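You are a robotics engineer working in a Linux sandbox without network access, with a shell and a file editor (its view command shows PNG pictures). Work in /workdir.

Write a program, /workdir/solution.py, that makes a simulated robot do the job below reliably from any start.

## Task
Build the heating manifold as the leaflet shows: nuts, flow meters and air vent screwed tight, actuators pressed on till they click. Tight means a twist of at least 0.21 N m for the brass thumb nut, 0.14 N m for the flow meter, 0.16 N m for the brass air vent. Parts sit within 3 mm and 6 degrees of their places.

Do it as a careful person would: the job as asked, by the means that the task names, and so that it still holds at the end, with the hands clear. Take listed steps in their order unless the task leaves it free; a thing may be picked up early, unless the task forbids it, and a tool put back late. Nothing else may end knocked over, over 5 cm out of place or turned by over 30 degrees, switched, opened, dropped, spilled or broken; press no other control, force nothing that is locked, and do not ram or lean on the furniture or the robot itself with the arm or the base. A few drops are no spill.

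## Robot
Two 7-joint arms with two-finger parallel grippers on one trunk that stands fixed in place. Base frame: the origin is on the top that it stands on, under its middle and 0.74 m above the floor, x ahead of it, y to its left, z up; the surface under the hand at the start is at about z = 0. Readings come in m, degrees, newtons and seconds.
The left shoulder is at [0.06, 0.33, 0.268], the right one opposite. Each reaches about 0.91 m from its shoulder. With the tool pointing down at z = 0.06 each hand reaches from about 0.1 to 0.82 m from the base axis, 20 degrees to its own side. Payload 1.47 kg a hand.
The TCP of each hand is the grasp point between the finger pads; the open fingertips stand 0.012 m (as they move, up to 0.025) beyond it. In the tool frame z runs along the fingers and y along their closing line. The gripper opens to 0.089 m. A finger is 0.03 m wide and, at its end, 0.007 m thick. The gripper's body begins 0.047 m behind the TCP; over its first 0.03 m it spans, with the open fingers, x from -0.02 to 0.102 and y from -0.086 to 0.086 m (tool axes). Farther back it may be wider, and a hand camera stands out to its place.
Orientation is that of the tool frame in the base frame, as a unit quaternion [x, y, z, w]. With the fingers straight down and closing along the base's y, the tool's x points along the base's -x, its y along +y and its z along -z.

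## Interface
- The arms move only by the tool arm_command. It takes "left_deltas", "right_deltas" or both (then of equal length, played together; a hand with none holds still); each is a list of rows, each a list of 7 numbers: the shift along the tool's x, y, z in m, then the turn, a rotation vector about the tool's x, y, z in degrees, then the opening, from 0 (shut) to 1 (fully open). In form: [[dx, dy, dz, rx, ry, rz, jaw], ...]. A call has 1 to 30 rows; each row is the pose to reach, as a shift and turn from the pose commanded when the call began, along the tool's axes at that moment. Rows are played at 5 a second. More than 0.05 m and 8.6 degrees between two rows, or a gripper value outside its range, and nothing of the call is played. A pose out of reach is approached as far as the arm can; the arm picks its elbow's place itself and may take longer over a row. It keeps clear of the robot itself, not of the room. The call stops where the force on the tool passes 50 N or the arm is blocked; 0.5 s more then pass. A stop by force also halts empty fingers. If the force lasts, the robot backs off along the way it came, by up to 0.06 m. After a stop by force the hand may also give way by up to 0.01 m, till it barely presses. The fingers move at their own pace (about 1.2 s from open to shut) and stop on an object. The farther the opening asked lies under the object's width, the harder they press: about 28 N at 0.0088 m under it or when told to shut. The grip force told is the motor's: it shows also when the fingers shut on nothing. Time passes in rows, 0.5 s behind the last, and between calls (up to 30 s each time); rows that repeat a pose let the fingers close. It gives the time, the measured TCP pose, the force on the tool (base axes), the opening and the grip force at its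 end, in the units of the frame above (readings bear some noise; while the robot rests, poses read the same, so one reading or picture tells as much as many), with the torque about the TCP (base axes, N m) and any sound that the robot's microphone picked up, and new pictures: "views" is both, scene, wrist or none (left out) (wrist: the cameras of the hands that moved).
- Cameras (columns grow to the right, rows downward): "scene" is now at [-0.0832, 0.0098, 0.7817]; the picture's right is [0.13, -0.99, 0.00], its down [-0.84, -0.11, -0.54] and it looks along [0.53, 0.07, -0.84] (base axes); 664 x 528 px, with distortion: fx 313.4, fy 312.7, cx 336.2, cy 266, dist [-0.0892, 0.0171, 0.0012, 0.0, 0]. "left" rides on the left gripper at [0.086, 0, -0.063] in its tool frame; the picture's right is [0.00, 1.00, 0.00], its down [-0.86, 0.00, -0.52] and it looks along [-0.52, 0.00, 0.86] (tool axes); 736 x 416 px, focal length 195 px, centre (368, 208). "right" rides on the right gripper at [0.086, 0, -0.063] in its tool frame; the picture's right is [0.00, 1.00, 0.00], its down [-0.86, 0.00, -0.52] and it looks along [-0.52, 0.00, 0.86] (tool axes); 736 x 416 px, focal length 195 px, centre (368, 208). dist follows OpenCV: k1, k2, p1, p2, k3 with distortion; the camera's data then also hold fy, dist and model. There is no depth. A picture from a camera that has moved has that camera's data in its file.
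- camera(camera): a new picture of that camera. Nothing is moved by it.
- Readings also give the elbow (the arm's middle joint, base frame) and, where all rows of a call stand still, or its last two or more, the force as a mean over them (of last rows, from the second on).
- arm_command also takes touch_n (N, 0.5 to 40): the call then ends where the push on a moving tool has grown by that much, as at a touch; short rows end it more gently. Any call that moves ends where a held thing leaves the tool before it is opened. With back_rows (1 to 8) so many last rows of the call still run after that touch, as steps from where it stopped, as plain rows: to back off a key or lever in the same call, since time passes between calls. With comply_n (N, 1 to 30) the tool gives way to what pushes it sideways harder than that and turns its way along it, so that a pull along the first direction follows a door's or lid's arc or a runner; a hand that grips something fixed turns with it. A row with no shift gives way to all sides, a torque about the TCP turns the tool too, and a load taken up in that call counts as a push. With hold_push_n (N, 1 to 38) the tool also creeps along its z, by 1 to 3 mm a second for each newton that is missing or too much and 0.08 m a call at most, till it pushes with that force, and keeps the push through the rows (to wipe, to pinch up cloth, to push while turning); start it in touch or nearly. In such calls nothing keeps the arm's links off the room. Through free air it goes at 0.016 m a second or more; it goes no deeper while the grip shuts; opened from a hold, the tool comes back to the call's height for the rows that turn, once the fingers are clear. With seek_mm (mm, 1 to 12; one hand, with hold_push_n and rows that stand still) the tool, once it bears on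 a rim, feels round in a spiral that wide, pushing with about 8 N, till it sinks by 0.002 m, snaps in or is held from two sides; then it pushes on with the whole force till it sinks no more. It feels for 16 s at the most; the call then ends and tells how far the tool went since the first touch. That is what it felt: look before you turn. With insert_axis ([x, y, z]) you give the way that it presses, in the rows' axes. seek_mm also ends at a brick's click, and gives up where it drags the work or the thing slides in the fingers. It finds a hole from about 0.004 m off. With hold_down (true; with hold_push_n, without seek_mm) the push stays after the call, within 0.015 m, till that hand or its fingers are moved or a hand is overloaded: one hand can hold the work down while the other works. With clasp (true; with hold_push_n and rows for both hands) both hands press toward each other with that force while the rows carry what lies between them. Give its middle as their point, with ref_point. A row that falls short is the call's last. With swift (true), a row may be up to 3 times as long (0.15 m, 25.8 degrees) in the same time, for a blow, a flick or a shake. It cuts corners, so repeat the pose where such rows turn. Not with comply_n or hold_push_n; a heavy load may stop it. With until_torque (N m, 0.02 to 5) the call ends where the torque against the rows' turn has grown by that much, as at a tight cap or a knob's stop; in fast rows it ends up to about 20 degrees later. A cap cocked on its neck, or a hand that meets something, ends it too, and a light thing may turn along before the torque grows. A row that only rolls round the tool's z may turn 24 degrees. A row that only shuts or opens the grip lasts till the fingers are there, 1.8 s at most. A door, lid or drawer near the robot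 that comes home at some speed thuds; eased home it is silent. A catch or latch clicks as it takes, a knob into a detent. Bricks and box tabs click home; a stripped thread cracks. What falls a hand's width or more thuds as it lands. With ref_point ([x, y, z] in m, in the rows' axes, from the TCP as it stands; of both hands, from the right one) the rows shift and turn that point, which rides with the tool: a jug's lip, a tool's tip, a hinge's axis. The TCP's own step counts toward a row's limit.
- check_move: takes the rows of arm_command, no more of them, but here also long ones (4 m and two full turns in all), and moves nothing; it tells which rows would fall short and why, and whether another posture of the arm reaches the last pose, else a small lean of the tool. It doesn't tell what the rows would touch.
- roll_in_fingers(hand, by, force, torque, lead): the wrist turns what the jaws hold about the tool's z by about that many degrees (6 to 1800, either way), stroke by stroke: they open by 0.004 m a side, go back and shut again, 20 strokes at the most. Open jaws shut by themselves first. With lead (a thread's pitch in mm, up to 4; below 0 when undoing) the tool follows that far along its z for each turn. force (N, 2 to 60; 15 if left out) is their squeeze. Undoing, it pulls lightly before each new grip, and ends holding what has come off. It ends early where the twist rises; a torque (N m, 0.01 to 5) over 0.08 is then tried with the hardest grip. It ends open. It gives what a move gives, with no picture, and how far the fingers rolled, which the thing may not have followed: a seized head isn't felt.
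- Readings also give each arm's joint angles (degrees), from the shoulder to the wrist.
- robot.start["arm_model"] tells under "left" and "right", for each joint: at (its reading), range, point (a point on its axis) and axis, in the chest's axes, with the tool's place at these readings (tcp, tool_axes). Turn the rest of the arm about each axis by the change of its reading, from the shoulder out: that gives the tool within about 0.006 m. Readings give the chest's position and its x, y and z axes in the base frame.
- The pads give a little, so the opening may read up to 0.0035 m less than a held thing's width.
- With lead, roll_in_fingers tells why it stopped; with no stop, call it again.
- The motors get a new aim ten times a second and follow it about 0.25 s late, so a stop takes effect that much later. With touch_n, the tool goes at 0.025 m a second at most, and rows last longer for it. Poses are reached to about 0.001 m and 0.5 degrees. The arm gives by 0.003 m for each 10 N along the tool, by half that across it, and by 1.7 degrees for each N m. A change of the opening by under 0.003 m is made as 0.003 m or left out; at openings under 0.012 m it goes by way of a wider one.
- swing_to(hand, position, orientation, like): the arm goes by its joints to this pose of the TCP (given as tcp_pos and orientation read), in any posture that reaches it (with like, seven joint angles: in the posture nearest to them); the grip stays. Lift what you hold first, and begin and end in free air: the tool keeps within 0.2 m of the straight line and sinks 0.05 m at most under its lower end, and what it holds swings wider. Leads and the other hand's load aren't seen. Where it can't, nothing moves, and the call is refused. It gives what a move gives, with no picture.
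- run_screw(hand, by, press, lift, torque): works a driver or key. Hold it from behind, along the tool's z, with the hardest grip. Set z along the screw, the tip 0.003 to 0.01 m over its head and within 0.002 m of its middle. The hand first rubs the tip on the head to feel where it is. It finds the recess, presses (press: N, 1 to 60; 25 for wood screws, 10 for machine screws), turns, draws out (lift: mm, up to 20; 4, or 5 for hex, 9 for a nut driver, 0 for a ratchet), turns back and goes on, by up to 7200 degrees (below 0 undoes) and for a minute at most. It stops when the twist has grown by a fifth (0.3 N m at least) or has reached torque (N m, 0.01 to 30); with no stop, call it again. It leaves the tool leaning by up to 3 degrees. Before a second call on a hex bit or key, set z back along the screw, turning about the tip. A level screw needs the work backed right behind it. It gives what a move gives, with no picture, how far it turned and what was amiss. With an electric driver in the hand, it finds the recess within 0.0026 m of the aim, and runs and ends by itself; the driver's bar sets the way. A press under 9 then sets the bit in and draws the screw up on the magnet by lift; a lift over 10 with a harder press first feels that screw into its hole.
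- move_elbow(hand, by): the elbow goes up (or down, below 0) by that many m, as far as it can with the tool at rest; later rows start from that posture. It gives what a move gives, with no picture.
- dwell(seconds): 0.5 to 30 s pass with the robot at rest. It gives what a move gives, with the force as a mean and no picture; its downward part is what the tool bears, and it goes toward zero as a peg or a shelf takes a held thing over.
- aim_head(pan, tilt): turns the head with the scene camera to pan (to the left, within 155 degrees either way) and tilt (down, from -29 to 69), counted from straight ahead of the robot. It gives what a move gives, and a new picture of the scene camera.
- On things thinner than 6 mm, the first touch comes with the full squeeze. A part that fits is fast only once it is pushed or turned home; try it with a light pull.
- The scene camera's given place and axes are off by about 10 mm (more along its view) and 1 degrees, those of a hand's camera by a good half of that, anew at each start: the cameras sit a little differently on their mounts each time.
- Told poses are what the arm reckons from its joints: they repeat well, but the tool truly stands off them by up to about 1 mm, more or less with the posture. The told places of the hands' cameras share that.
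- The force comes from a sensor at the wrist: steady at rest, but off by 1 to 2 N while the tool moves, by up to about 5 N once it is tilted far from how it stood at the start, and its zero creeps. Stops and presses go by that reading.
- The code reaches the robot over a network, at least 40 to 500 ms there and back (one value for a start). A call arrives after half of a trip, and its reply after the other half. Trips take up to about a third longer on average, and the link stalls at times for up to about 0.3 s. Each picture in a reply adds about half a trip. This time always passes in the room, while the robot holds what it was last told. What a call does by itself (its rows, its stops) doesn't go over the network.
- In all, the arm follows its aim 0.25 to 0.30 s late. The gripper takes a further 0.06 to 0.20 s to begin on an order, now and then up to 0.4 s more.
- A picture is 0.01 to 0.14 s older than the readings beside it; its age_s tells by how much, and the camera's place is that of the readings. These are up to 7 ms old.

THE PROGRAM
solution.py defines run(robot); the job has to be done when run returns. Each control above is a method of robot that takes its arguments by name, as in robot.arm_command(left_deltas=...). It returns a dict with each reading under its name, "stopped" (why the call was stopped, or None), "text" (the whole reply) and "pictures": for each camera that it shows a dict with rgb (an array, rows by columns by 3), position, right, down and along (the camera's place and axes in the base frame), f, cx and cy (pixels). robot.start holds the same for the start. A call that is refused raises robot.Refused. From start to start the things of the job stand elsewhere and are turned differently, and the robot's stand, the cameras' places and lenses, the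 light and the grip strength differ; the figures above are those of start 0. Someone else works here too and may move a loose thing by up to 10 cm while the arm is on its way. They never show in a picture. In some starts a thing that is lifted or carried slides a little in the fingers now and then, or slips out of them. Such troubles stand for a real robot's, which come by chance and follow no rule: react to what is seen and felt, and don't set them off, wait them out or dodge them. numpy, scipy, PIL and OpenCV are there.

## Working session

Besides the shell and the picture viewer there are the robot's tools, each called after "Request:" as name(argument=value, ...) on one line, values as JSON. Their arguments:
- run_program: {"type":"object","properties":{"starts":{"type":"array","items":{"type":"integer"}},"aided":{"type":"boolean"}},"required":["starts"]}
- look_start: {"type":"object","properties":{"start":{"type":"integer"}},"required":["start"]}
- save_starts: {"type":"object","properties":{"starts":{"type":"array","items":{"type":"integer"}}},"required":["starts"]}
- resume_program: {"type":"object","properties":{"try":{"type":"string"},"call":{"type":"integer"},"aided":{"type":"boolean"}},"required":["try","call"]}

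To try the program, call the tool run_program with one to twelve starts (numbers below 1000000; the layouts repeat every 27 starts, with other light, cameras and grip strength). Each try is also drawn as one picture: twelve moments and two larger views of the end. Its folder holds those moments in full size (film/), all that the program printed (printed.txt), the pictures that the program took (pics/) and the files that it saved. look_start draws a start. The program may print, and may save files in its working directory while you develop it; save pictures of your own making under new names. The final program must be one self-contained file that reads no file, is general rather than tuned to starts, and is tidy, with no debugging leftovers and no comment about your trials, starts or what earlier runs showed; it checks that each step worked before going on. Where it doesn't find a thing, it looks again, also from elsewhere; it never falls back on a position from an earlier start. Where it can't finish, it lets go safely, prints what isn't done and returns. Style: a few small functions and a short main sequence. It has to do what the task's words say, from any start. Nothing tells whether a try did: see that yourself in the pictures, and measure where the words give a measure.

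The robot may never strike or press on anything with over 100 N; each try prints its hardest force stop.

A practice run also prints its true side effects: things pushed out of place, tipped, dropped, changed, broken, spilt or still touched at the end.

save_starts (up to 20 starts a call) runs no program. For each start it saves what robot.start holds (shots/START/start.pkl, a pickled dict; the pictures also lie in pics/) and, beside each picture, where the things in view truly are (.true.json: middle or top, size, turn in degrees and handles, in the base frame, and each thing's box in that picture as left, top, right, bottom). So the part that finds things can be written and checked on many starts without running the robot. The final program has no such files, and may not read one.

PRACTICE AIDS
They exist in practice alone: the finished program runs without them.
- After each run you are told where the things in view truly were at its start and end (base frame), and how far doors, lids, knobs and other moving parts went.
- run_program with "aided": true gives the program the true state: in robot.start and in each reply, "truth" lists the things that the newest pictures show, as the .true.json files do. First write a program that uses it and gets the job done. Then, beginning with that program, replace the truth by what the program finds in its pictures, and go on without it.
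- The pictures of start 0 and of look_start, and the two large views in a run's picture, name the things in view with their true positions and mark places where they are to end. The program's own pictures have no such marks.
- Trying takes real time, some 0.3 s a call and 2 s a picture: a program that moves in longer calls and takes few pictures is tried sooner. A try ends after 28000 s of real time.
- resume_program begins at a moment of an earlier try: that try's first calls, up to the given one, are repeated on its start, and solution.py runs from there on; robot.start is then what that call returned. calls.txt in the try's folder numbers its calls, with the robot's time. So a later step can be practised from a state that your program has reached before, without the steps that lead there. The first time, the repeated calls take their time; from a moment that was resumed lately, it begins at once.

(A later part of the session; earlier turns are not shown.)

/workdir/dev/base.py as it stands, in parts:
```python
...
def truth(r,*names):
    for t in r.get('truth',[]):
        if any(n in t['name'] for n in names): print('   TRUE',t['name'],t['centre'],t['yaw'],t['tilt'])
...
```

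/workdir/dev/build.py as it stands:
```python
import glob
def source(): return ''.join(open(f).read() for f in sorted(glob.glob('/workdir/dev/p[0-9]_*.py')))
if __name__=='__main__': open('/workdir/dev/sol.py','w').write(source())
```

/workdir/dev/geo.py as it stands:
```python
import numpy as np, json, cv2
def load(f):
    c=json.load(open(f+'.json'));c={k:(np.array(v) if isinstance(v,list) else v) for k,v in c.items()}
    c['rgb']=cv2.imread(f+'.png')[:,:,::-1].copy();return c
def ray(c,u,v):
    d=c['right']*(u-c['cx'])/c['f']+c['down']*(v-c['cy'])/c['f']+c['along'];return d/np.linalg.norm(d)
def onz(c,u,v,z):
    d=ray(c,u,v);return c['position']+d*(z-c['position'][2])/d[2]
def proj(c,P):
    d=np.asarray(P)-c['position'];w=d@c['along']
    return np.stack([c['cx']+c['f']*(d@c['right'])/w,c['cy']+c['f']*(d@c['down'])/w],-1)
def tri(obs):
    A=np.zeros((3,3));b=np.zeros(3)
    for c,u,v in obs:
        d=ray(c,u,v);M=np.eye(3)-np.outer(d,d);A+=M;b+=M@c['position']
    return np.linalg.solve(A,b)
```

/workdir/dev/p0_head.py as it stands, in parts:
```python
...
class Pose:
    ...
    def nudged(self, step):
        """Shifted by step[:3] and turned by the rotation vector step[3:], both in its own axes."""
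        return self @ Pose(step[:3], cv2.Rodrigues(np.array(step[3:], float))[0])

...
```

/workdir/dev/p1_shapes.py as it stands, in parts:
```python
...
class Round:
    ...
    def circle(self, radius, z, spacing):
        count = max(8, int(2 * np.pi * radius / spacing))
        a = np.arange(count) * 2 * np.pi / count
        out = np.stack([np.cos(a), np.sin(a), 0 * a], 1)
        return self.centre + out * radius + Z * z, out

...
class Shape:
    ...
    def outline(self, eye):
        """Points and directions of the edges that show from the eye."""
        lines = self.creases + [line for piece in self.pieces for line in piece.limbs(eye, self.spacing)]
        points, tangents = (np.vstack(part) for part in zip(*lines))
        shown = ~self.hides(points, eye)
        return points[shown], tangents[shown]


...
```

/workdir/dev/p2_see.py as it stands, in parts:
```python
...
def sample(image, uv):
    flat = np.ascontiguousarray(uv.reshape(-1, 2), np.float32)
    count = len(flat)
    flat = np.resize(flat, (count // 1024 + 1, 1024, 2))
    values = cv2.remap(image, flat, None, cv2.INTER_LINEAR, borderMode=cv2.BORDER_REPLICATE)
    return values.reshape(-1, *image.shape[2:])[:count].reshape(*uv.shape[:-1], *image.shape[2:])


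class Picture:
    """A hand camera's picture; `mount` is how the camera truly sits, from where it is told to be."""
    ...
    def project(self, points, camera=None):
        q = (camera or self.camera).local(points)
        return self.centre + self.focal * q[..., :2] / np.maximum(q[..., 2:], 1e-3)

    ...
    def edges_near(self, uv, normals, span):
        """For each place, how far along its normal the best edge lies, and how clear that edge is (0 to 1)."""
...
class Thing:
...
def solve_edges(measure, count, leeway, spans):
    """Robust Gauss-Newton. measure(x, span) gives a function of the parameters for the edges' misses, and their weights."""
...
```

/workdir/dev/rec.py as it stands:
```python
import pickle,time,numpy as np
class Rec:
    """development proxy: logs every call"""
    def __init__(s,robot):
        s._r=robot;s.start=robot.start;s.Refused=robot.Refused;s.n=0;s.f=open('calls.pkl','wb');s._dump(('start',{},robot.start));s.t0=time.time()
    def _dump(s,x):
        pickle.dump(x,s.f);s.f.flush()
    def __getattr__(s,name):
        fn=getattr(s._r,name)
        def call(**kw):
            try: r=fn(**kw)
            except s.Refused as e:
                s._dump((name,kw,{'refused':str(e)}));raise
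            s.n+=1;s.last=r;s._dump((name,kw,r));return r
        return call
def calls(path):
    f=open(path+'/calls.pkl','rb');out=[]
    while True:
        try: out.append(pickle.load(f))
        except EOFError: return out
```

View /workdir/start0/pics/000_scene.png

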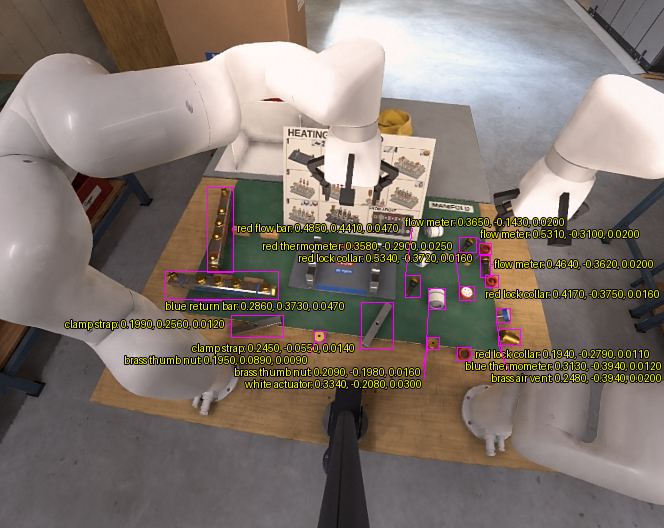

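```bash
cd /workdir; cat dev/sheet.py dev/base.py; ls runs/008_start0 runs/009_start3 runs/009_start3/pics | head -80; python -c "
import json
d=json.load(open('shots/0/pics/000_scene.true.json'))
print(d if not isinstance(d,list) else '\n'.join(map(str,d)))" | cut -c1-2500
```

```text
import sys,pickle;sys.path.insert(0,'/workdir/dev')
from geo import *
def ortho(c,O,ex,ey,w,h,res,grid=0.01):
    """resample picture c on the plane O+a*ex+b*ey; a to the right, b up"""
    a,b=np.meshgrid(np.arange(-w/2,w/2,res),np.arange(h/2,-h/2,-res))
    P=np.array(O)+a[...,None]*np.array(ex)+b[...,None]*np.array(ey);uv=proj(c,P).astype('f4')
    im=cv2.remap(c['rgb'],uv[...,0],uv[...,1],cv2.INTER_CUBIC)[:,:,::-1].copy()
    if grid:
        for k in np.arange(-int(w/2/grid),int(w/2/grid)+1):
            x=int(round((k*grid+w/2)/res));im[:8,x:x+1]=(255,255,0);im[-8:,x:x+1]=(255,255,0)
            cv2.putText(im,str(int(round(k*grid*1000))),(x-10,20),0,0.33,(255,255,0),1)
        for k in np.arange(-int(h/2/grid),int(h/2/grid)+1):
            y=int(round((h/2-k*grid)/res));im[y:y+1,:8]=(255,255,0);im[y:y+1,-8:]=(255,255,0)
            cv2.putText(im,str(int(round(k*grid*1000))),(10,y+4),0,0.33,(255,255,0),1)
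    return im
def facing(c,O,w,h,res):
    d=np.array(O)-c['position'];d/=np.linalg.norm(d);ex=-c['right']+d*(d@c['right']);ex/=np.linalg.norm(ex)
    return ortho(c,O,ex,np.cross(ex,d),w,h,res)
def tile(ims,n):
    ims=list(ims)
    while len(ims)%n: ims.append(ims[0]*0)
    return np.vstack([np.hstack(ims[i:i+n]) for i in range(0,len(ims),n)])
import numpy as np, cv2, os, sys, pickle, time
from scipy.spatial.transform import Rotation as Rot
DOWN=np.diag([-1.,1.,-1.])
def Rz(a): return Rot.from_euler('z',a,degrees=True).as_matrix()
def Ry(a): return Rot.from_euler('y',a,degrees=True).as_matrix()
def Rx(a): return Rot.from_euler('x',a,degrees=True).as_matrix()
CAMP=np.array([0.086,0,-0.063])
class Arm:
    def __init__(s,robot,side):
        s.robot=robot;s.side=side;s.jaw=1.0;s.read(robot.start);s.sync()
    def read(s,r):
        s.r=r
        s.mp=np.array(r[s.side+'_tcp_pos']);s.mR=Rot.from_quat(r[s.side+'_orientation']).as_matrix()
    def sync(s): s.p=s.mp.copy();s.R=s.mR.copy()
    def go(s,p=None,R=None,jaw=None,step=0.04,rstep=8,hold=1,**kw):
        p=s.p if p is None else np.array(p,float);R=s.R if R is None else R
        if jaw is not None: s.jaw=jaw
        rv=Rot.from_matrix(s.R.T@R).as_rotvec(degrees=True)
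        n=max(1,int(np.ceil(max(np.linalg.norm(p-s.p)/step,np.linalg.norm(rv)/rstep))))
        poses=[(s.p+(p-s.p)*k/n, s.R@Rot.from_rotvec(rv*k/n,degrees=True).as_matrix()) for k in range(1,n+1)]
        poses+= [poses[-1]]*hold
        while poses:
            ch,poses=poses[:20],poses[20:]
            rows=[list(s.R.T@(q-s.p))+list(Rot.from_matrix(s.R.T@Q).as_rotvec(degrees=True))+[s.jaw] for q,Q in ch]
            r=s.robot.arm_command(**{s.side+'_deltas':[[float(x) for x in w] for w in rows]},**kw)
            s.read(r);s.p,s.R=ch[-1]
            if r['stopped']:
                s.sync();break
        return r
    def pic(s):
        return s.robot.camera(camera=s.side)['pictures'][s.side]

class Kin:
    def __init__(s,start,side):
        m=start['arm_model'][side];s.at=np.array(m['at']);s.rng=np.array(m['range'])
        s.pt=np.array(m['point'])+start['chest position'];s.ax=np.array(m['axis']);s.ax/=np.linalg.norm(s.ax,axis=1)[:,None]
        s.tcp=np.array(m['tcp'])+start['chest position'];s.R=Rot.from_matrix(np.array(m['tool_axes']).T).as_matrix()
    def fk(s,q):
        R=np.eye(3);t=np.zeros(3);P=[];A=[]
        Ms=Rot.from_rotvec(s.ax*np.radians(np.array(q)-s.at)[:,None]).as_matrix()
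        for p,a,M in zip(s.pt,s.ax,Ms):
            P.append(R@p+t);A.append(R@a)
            t=t+R@(p-M@p);R=R@M
        return R@s.tcp+t,R@s.R,np.array(P),np.array(A)
    def ik(s,p,R,q0,pull=None):
        q=np.array(q0,float)
        for i in range(60):
            x,Q,P,A=s.fk(q)
            e=np.r_[p-x,0.2*Rot.from_matrix(R@Q.T).as_rotvec()]
            J=np.vstack([np.cross(A,x-P).T,0.2*A.T])
            Ji=J.T@np.linalg.inv(J@J.T+1e-4*np.eye(6))
            d=Ji@e
            if i<40:
                g=np.zeros(7);g[2]=-np.radians(q[2])*0.5
                d+=g-Ji@J@g
            d*=min(1,0.4/np.abs(d).max())
            q=np.clip(q+np.degrees(d),s.rng[:,0]+3,s.rng[:,1]-3)
        return q,np.linalg.norm(e)
def quat(R): return [float(x) for x in Rot.from_matrix(R).as_quat()]
def swing(A,p,R):
    k=Kin(A.robot.start,A.side);best=None
    sg=-1 if A.side=='left' else 1
    w=np.array(p)-R[:,2]*0.25
    az=np.degrees(np.arctan2(w[1]+sg*0.33,w[0]-0.06))
    for j7 in (-120,0,120):
        q,e=k.ik(np.array(p),R,[sg*az,0,0,110,0,75,j7])
        sc=e*1e4+abs(q[2])+abs(q[4])*0.3+abs(q[6]-A.r[A.side+'_joint angles'][6])*0.01
        if best is None or sc<best[0]: best=(sc,q,e)
    r=A.robot.swing_to(hand=A.side,position=[float(x) for x in p],orientation=quat(R),like=[float(x) for x in best[1]])
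    A.read(r);A.p=np.array(p,float);A.R=R

    return r
CAMR=np.array([[0,1,0],[-0.856,0,-0.517],[-0.517,0,0.856]]).T
def look(target,head,tilt,dist):
    """tool pose whose camera stands dist from target; head 0: camera on -x side; tilt: of the tool (camera-high <0)"""
    R=Rz(head)@Ry(tilt)@DOWN
    d=R@(CAMR@np.array([0,-0.3,1]));d/=np.linalg.norm(d)
    return np.array(target)-d*dist-R@CAMP,R
def show(tag,A,full=False):
    r=A.r;s=A.side
    print(tag,'t',r['time'],'p',r[s+'_tcp_pos'],'F',r[s+'_ft_force'],'T',r[s+'_torque'],'w',r[s+'_grip_width'],r[s+'_grasp_force'],'|',[l.split('; the commanded pose')[0][:330] for l in r['text'].split('\n') if not l.startswith(('left','right','time','chest','head'))])
def truth(r,*names):
    for t in r.get('truth',[]):
        if any(n in t['name'] for n in names): print('   TRUE',t['name'],t['centre'],t['yaw'],t['tilt'])
def grip(A,w): return A.go(jaw=max(0,min(1,w/0.0888)),hold=0)
def H(h): return Rz(h)@DOWN

def exact(A,p,R=None,n=3,verbose=False):
    p=np.array(p,float);R=A.R if R is None else R
    A.go(p,R)
    for i in range(n):
        e=p-A.mp;rv=Rot.from_matrix(R@A.mR.T)
        if verbose: print('   err',np.round(e*1000,1),np.round(rv.as_rotvec(degrees=True),2))
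        if np.linalg.norm(e)<0.0003: break
        A.go(A.p+e,rv.as_matrix()@A.R,hold=0)
    A.p=p;A.R=R
runs/008_start0:
calls.txt
film
film.png
log.pkl
pics
printed.txt
solution.py

runs/009_start3:
calls.pkl
calls.txt
film
film.png
pics
printed.txt
solution.py

runs/009_start3/pics:
000_left.json
000_left.png
000_right.json
000_right.png
000_scene.json
000_scene.png
002_left.json
002_left.png
006_left.json
006_left.png
009_left.json
009_left.png
011_left.json
011_left.png
014_left.json
014_left.png
018_left.json
018_left.png
021_left.json
021_left.png
023_left.json
023_left.png
029_right.json
029_right.png
033_right.json
033_right.png
036_right.json
036_right.png
038_right.json
038_right.png
041_right.json
041_right.png
043_right.json
043_right.png
046_right.json
046_right.png
048_right.json
048_right.png
{'time_s': 0.0, 'things': [{'name': 'red flow bar', 'centre': [0.485, 0.441, 0.047], 'size': [0.31, 0.032, 0.075], 'yaw': 11.0, 'tilt': 0, 'foot_top_z': [0.009, 0.084], 'box': [207, 187, 233, 272]}, {'name': 'blue return bar', 'centre': [0.286, 0.373, 0.047], 'size': [0.31, 0.032, 0.075], 'yaw': 90.0, 'tilt': 0, 'foot_top_z': [0.009, 0.084], 'box': [165, 271, 278, 299]}, {'name': 'clamp strap', 'centre': [0.199, 0.256, 0.012], 'size': [0.02, 0.132, 0.015], 'yaw': -159.0, 'tilt': 4, 'foot_top_z': [0.0, 0.024], 'box': [231, 315, 283, 337]}, {'name': 'clamp strap', 'centre': [0.245, -0.055, 0.014], 'size': [0.02, 0.132, 0.015], 'yaw': 65.0, 'tilt': 3, 'foot_top_z': [0.003, 0.025], 'box': [361, 302, 393, 348]}, {'name': 'red lock collar', 'centre': [0.194, -0.279, 0.011], 'size': [0.031, 0.031, 0.013], 'yaw': -122.0, 'tilt': 19, 'foot_top_z': [-0.002, 0.024], 'box': [457, 347, 471, 360]}, {'name': 'red lock collar', 'centre': [0.417, -0.375, 0.016], 'size': [0.031, 0.031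, 0.013], 'yaw': 8.0, 'tilt': 0, 'foot_top_z': [0.009, 0.022], 'box': [485, 275, 498, 287]}, {'name': 'red lock collar', 'centre': [0.534, -0.372, 0.016], 'size': [0.031, 0.031, 0.013], 'yaw': -156.0, 'tilt': 0, 'foot_top_z': [0.009, 0.022], 'box': [479, 243, 491, 254]}, {'name': 'red thermometer', 'centre': [0.358, -0.29, 0.025], 'size': [0.036, 0.036, 0.031], 'yaw': -60.0, 'tilt': 0, 'foot_top_z': [0.009, 0.04], 'box': [459, 286, 474, 300]}, {'name': 'blue thermometer', 'centre': [0.313, -0.394, 0.012], 'size': [0.036, 0.036, 0.031], 'yaw': 174.0, 'tilt': 53, 'foot_top_z': [-0.015, 0.038], 'box': [496, 308, 510, 322]}, {'name': 'brass thumb nut', 'centre': [0.195, 0.089, 0.009], 'size': [0.028, 0.028, 0.014], 'yaw': -163.0, 'tilt': 15, 'foot_top_z': [-0.003, 0.02], 'box': [314, 331, 325, 342]}, {'name': 'brass thumb nut', 'centre': [0.209, -0.198, 0.016], 'size': [0.028, 0.028, 0.014], 'yaw': -128.0, 'tilt': 0, 'foot_top_z': [0.009, 0.023], 'box': [427, 337, 439, 349]}, {'name': 'flow meter', 'centre': [0.531, -0.31, 0.02], 'size': [0.026, 0.026, 0.062], 'yaw': -157.0, 'tilt': 97, 'foot_top_z': [0.001, 0.038], 'box': [459, 237, 476, 252]}, {'name': 'flow meter', 'centre': [0.365, -0.143, 0.02], 'size': [0.026, 0.026, 0.062], 'yaw': -143.0, 'tilt': 97, 'foot_top_z': [0.001, 0.038], 'box': [405, 275, 420, 297]}, {'name': 'flow meter', 'centre': [0.464, -0.362, 0.02], 'size': [0.026, 0.026, 0.062], 'yaw': 99.0, 'tilt': 97, 'foot_top_z': [-0.002, 0.041], 'box': [480, 255, 490, 277]}, {'name': 'br
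```

```bash
cd /workdir; mkdir -p tmp; cat > tmp/v1.py <<'E'
import sys;sys.path.insert(0,'dev')
from rec import *;import cv2
c=[x for x in calls('runs/009_start6') if x[0]=='camera']
ims=[list(x[2]['pictures'].values())[0]['rgb'][:300,:,::-1] for x in c]
print(len(ims))
sel=[0,2,4,5,6,7,12,13,14,15]
cv2.imwrite('tmp/a.png',np.vstack([np.hstack([ims[i] for i in sel[k:k+2]]) for k in range(0,10,2)]))
E
python tmp/v1.py
```

```text
16
```

View /workdir/tmp/a.png

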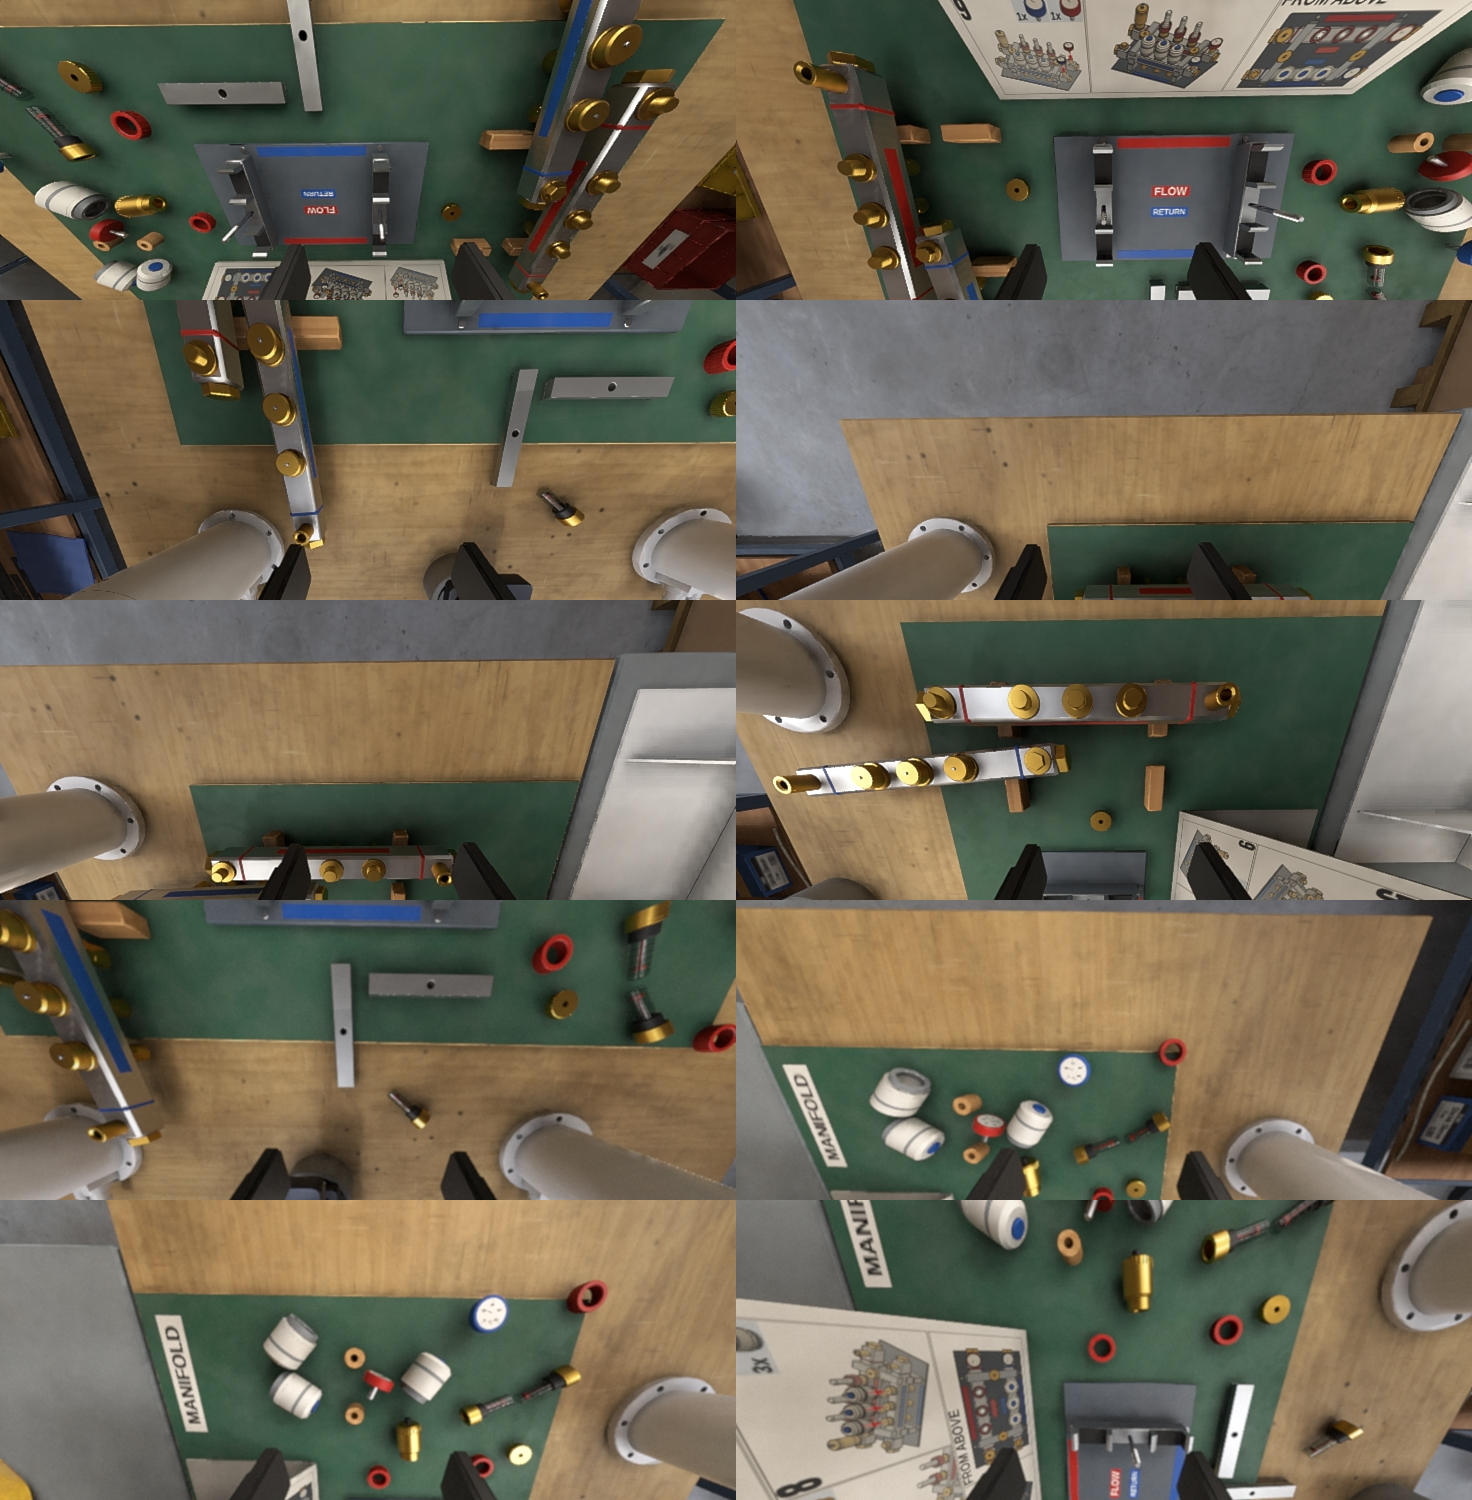

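```bash
cd /workdir; cat > dev/data.py <<'E'
import sys;sys.path.insert(0,'/workdir/dev')
from rec import calls
import pickle,numpy as np
def survey(run):
    """{side:[picture dicts]}, truth things (merged)"""
    out={'left':[],'right':[]};truth=[]
    for name,kw,r in calls('/workdir/runs/'+run):
        if name=='camera': out[kw['camera']].append(r['pictures'][kw['camera']])
        if name in('camera','start'):
            for t in r.get('truth') or []:
                if not any(t['name']==u['name'] and np.linalg.norm(np.subtract(t['centre'],u['centre']))<0.004 for u in truth): truth.append(t)
    return out,truth
E
cat > tmp/cal1.py <<'E'
import sys,time;sys.path.insert(0,'dev')
import build;exec(build.source())
from data import *
def fit(shape,pose,pictures,leeway,spans,others=()):
    def measure(x,span):
        found=[]
        for picture in pictures:
            points,uv,normals=picture.outline(shape,pose.nudged(x),others)
            offset,weight=picture.edges_near(uv,normals,span)
            found.append((picture,points,uv+normals*offset[:,None],normals,weight))
        return (lambda y:np.concatenate([((p.project(pose.nudged(y)(pts))-uv)*n).sum(1) for p,pts,uv,n,_ in found])),np.concatenate([f[-1] for f in found])
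    return pose.nudged(solve_edges(measure,6,leeway,spans))
def coarse(p):
    l=np.log(cv2.GaussianBlur(p.rgb,(0,0),1).astype('f4')+4)
    red=((l[...,0]-l[...,1])>0.7).astype('f4');blue=((l[...,2]-l[...,0])>0.7).astype('f4')
    gx,gy=np.meshgrid(np.arange(0.25,0.58,0.002),np.arange(-0.2,0.25,0.002),indexing='ij')
    P=np.stack([gx,gy,0*gx+0.013],-1);uv=p.project(P)
    r,b=sample(red,uv),sample(blue,uv)
    k=np.full((91,81),0,'f4');k[45+34:45+41,5:76]=1;k[45+4:45+11,28:53]=1;k-=k.mean()
    s=cv2.filter2D(r,-1,k)+cv2.filter2D(b,-1,k[::-1].copy())
    i=np.unravel_index(s.argmax(),s.shape);return Pose(P[i]),s.max()
for run in ['009_start3','009_start5','009_start6','009_start15']:
    S,T=survey(run)
    for side in S:
        t0=time.time()
        ps=[Picture(d,FULL_OPEN,Pose()) for d in S[side][:4]]
        cs=[coarse(p) for p in ps]
        print(run,side,[(np.round(c.p[:2]*1000).tolist(),int(s)) for c,s in cs])
print([t for t in T if 'base' in t['name']])
E
python tmp/cal1.py
```

```text
009_start3 left [([362.0, 54.0], 642), ([362.0, 44.0], 608), ([352.0, 46.0], 419), ([356.0, 56.0], 430)]
009_start3 right [([352.0, 42.0], 714), ([368.0, 46.0], 479), ([366.0, 58.0], 387), ([350.0, 56.0], 589)]
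009_start5 left [([418.0, 52.0], 725), ([410.0, 40.0], 783), ([400.0, 48.0], 459), ([406.0, 58.0], 626)]
009_start5 right [([410.0, 44.0], 708), ([414.0, 52.0], 624), ([408.0, 56.0], 439), ([404.0, 48.0], 690)]
009_start6 left [([408.0, -40.0], 730), ([416.0, -44.0], 493), ([410.0, -56.0], 514), ([400.0, -50.0], 694)]
009_start6 right [([406.0, -52.0], 699), ([408.0, -54.0], 719), ([410.0, -54.0], 531), ([406.0, -52.0], 562)]
009_start15 left [([406.0, 56.0], 691), ([414.0, 52.0], 648), ([412.0, 46.0], 547), ([404.0, 50.0], 651)]
009_start15 right [([414.0, 50.0], 698), ([410.0, 54.0], 603), ([406.0, 50.0], 412), ([408.0, 46.0], 682)]
[]
```

```bash
cd /workdir; cat > dev/view.py <<'E'
import cv2,numpy as np
def crop(p,things,centre,half,scale,others=(),draw=True):
    """zoomed crop of Picture p around world point with outlines of things"""
    c=p.project(np.asarray(centre));M=np.array([[scale,0,(half-c[0])*scale],[0,scale,(half-c[1])*scale]])
    im=cv2.warpAffine(p.rgb[:,:,::-1],M,(int(2*half*scale),)*2,flags=cv2.INTER_CUBIC)
    if draw:
        for t in things:
            _,uv,n=p.outline(t.shape,t.pose,[o for o in others if o is not t])
            for q in uv@M[:,:2].T+M[:,2]: cv2.circle(im,(int(q[0]*16),int(q[1]*16)),14,(255,0,255),-1,cv2.LINE_AA,4)
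    return im
def whole(p,things,scale=1,rows=300,label=True):
    im=cv2.resize(p.rgb[:rows,:,::-1],None,fx=scale,fy=scale,interpolation=cv2.INTER_CUBIC)
    for t in things:
        _,uv,n=p.outline(t.shape,t.pose,[o for o in things if o is not t])
        for q in (uv+.5)*scale-.5: cv2.circle(im,(int(q[0]*16),int(q[1]*16)),10,(255,0,255),-1,cv2.LINE_AA,4)
        if len(uv) and label: cv2.putText(im,t.kind[:7],tuple(int(v) for v in uv.min(0)*scale),0,0.4,(0,255,255),1)
    return im
def tile(ims,n):
    ims=list(ims)
    while len(ims)%n: ims.append(ims[0]*0)
    return np.vstack([np.hstack(ims[i:i+n]) for i in range(0,len(ims),n)])
E
cat > tmp/cal1.py <<'E'
import sys,time;sys.path.insert(0,'dev')
import build;exec(build.source())
from data import *;from view import *
def fit(shape,pose,pictures,leeway,spans,others=()):
    def measure(x,span):
        found=[]
        for picture in pictures:
            points,uv,normals=picture.outline(shape,pose.nudged(x),others)
            offset,weight=picture.edges_near(uv,normals,span)
            found.append((picture,points,uv+normals*offset[:,None],normals,weight))
        return (lambda y:np.concatenate([((p.project(pose.nudged(y)(pts))-uv)*n).sum(1) for p,pts,uv,n,_ in found])),np.concatenate([f[-1] for f in found])
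    return pose.nudged(solve_edges(measure,6,leeway,spans))
def coarse(p):
    l=np.log(cv2.GaussianBlur(p.rgb,(0,0),1).astype('f4')+4)
    red=((l[...,0]-l[...,1])>0.7).astype('f4');blue=((l[...,2]-l[...,0])>0.7).astype('f4')
    gx,gy=np.meshgrid(np.arange(0.25,0.58,0.002),np.arange(-0.2,0.25,0.002),indexing='ij')
    P=np.stack([gx,gy,0*gx+0.013],-1);uv=p.project(P)
    r,b=sample(red,uv),sample(blue,uv)
    k=np.full((91,81),0,'f4');k[45+34:45+41,5:76]=1;k[45+4:45+11,28:53]=1;k-=k.mean()
    s=cv2.filter2D(r,-1,k)+cv2.filter2D(b,-1,k[::-1].copy())
    i=np.unravel_index(s.argmax(),s.shape);return Pose(P[i])
shape=SHAPES['base']
out={};ims=[]
for run in ['009_start3','009_start5','009_start6','009_start15']:
    S,T=survey(run)
    for side in S:
        t0=time.time()
        ps=[Picture(d,FULL_OPEN,Pose()) for d in S[side][:4]]
        poses=[fit(shape,coarse(p),[p],[.02,.02,.02,.03,.03,.03],(6,4,3,2,2)) for p in ps]
        base=Pose([*np.mean([q.p for q in poses],0)[:2],0.013])
        found=[]
        for p,q in zip(ps,poses):
            pts,uv,n=p.outline(shape,q);off,w=p.edges_near(uv,n,2)
            found.append((p,pts,uv+n*off[:,None],n,w*(pts[:,2]<MM)))
        misses=lambda y:np.concatenate([((p.project(base.nudged(y[6:])(pts),p.told.nudged(y[:6]))-uv)*n).sum(1) for p,pts,uv,n,_ in found])
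        W=np.concatenate([f[-1] for f in found])
        x=solve_edges(lambda x,s:(misses,W),12,[0.02]*3+[0.03]*3+[0.03,0.03,0.02,1e-4,1e-4,0.05],(40,10,3,2,1.5,1.5))
        m=misses(x)[W>.5]
        print(run,side,'mount',np.round(CAMERA.R@x[:3]*1000,1),np.round(np.degrees(x[3:6]),2),'base',np.round(base.nudged(x[6:]).p*1000,1),np.degrees(x[11]).round(2),'med',np.median(abs(m)).round(2),len(m),round(time.time()-t0,1))
        for p in ps: p.camera=p.told.nudged(x[:6])
        if run=='009_start6' and side=='left': ims=[crop(p,[Thing('base',base.nudged(x[6:]))],base.p,150,2.5) for p in ps]
cv2.imwrite('tmp/a.png',tile(ims,2))
E
python tmp/cal1.py
```

```text
009_start3 left mount [ 3.1 -2.6  8.2] [-0.2  -0.25 -0.13] base [357.5  50.2  12.2] 0.21 med 0.31 1332 0.1
009_start3 right mount [-5.5 10.2  1.3] [-0.32 -0.55  0.33] base [357.9  51.   14.4] -0.09 med 0.35 1373 0.1
009_start5 left mount [ 8.  -3.9 -3.2] [0.3  0.4  0.14] base [408.2  49.4  16.3] 0.1 med 0.29 1368 0.1
009_start5 right mount [ 3.   3.7 -0.7] [-0.28  0.35  0.24] base [407.5  50.   15. ] 0.33 med 0.3 1369 0.1
009_start6 left mount [  3.1  -9.  -10.4] [0.09 0.14 0.25] base [409.1 -50.1  15.1] 0.34 med 0.29 1346 0.1
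009_start6 right mount [ 0.5  1.9 -0.1] [-0.42 -0.36 -0.75] base [407.4 -51.9  14.2] -0.37 med 0.27 1288 0.1
009_start15 left mount [-2.9 -3.9  2.1] [-0.24 -0.17 -0.35] base [407.4  51.1  15.3] 0.26 med 0.32 1359 0.1
009_start15 right mount [ 4.3  1.6 -2.6] [-0.01 -0.05 -0.27] base [407.6  50.   17. ] 0.06 med 0.33 1350 0.1
```

View /workdir/tmp/a.png

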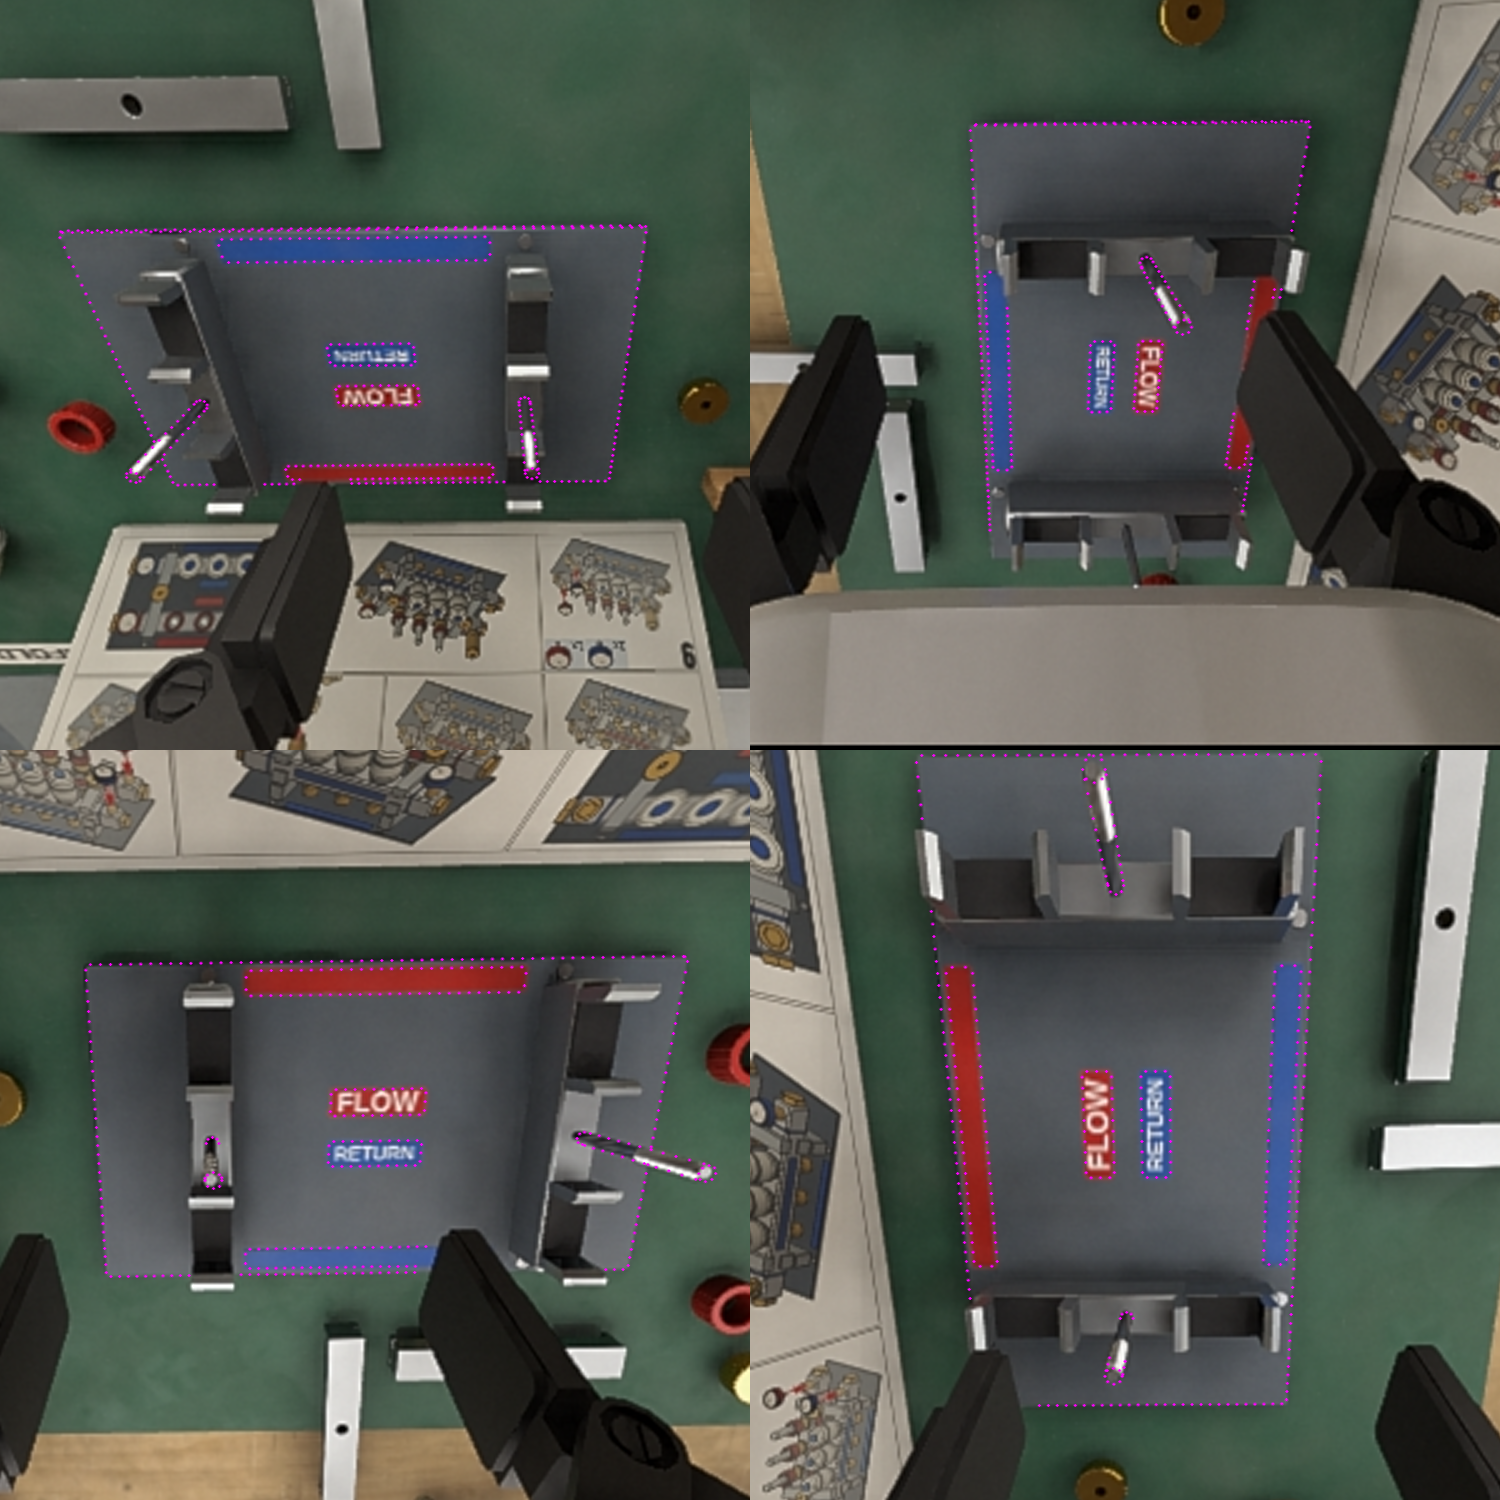

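```bash
cd /workdir
cat > tmp/col.py <<'E'
import sys,time;sys.path.insert(0,'dev')
import build;exec(build.source())
from data import *;from view import *
for run in ['009_start3','009_start5','009_start6','009_start15']:
    S,T=survey(run)
    for side in S:
        o=[]
        for d in S[side]:
            l=np.log(cv2.GaussianBlur(d['rgb'],(0,0),1).astype('f4')+4)[:250]
            a,b,L=l[...,0]-l[...,1],l[...,1]-l[...,2],l.mean(-1)
            m=(a<-0.15)&(b>0.05)&(b<0.45)
            o.append((np.median(a[m]).round(2),np.median(b[m]).round(2),np.median(L[m]).round(2)))
        print(run,side,' '.join('%.2f/%.2f/%.2f'%x for x in o))
print(T[0]); 
L=pickle.load(open('runs/006_start0/log_cal.pkl','rb'));print(type(L),len(L),L[0].keys() if isinstance(L[0],dict) else [type(x) for x in L[0]])
E
python tmp/col.py
```

```text
009_start3 left -0.29/0.20/4.39 -0.27/0.22/4.02 -0.28/0.21/4.35 -0.27/0.19/4.43 -0.31/0.20/4.37 -0.30/0.20/4.38 -0.27/0.19/4.30 -0.28/0.21/4.37
009_start3 right -0.27/0.23/4.32 -0.25/0.21/4.32 -0.26/0.24/4.13 -0.25/0.23/3.99 -0.27/0.23/4.18 -0.28/0.25/4.31 -0.25/0.23/4.34 -0.24/0.22/4.37
009_start5 left -0.27/0.20/4.41 -0.26/0.22/4.27 -0.26/0.21/4.38 -0.25/0.19/4.41 -0.28/0.21/4.27 -0.28/0.21/4.37 -0.25/0.20/4.27 -0.25/0.21/4.32
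009_start5 right -0.27/0.23/4.40 -0.26/0.22/4.35 -0.26/0.23/4.30 -0.25/0.23/4.17 -0.28/0.24/4.31 -0.28/0.25/4.17 -0.24/0.23/4.33 -0.25/0.23/4.34
009_start6 left -0.33/0.23/4.22 -0.32/0.23/3.94 -0.32/0.23/4.09 -0.28/0.20/4.37 -0.32/0.22/4.27 -0.32/0.23/4.12 -0.29/0.22/4.06 -0.31/0.22/4.07
009_start6 right -0.32/0.23/4.31 -0.28/0.19/4.36 -0.31/0.22/4.07 -0.30/0.23/4.08 -0.32/0.22/4.24 -0.31/0.22/4.36 -0.28/0.21/4.36 -0.28/0.20/4.30
009_start15 left -0.38/0.19/4.44 -0.37/0.18/4.22 -0.36/0.18/4.29 -0.35/0.16/4.49 -0.39/0.18/4.23 -0.41/0.18/4.13 -0.38/0.16/4.19 -0.37/0.17/4.05
009_start15 right -0.27/0.23/4.43 -0.25/0.20/4.51 -0.25/0.22/4.23 -0.25/0.21/4.25 -0.27/0.22/4.30 -0.27/0.22/4.40 -0.25/0.21/4.43 -0.25/0.21/4.31
{'name': 'red flow bar', 'centre': [0.342, 0.398, 0.05], 'size': [0.31, 0.032, 0.075], 'yaw': -21.0, 'tilt': 3, 'foot_top_z': [0.003, 0.096]}
<class 'list'> 56 dict_keys(['position', 'right', 'down', 'along', 'f', 'cx', 'cy', 'age_s', 'rgb', 'p', 'R', 'side', 'tag', 'q', 'w'])
```

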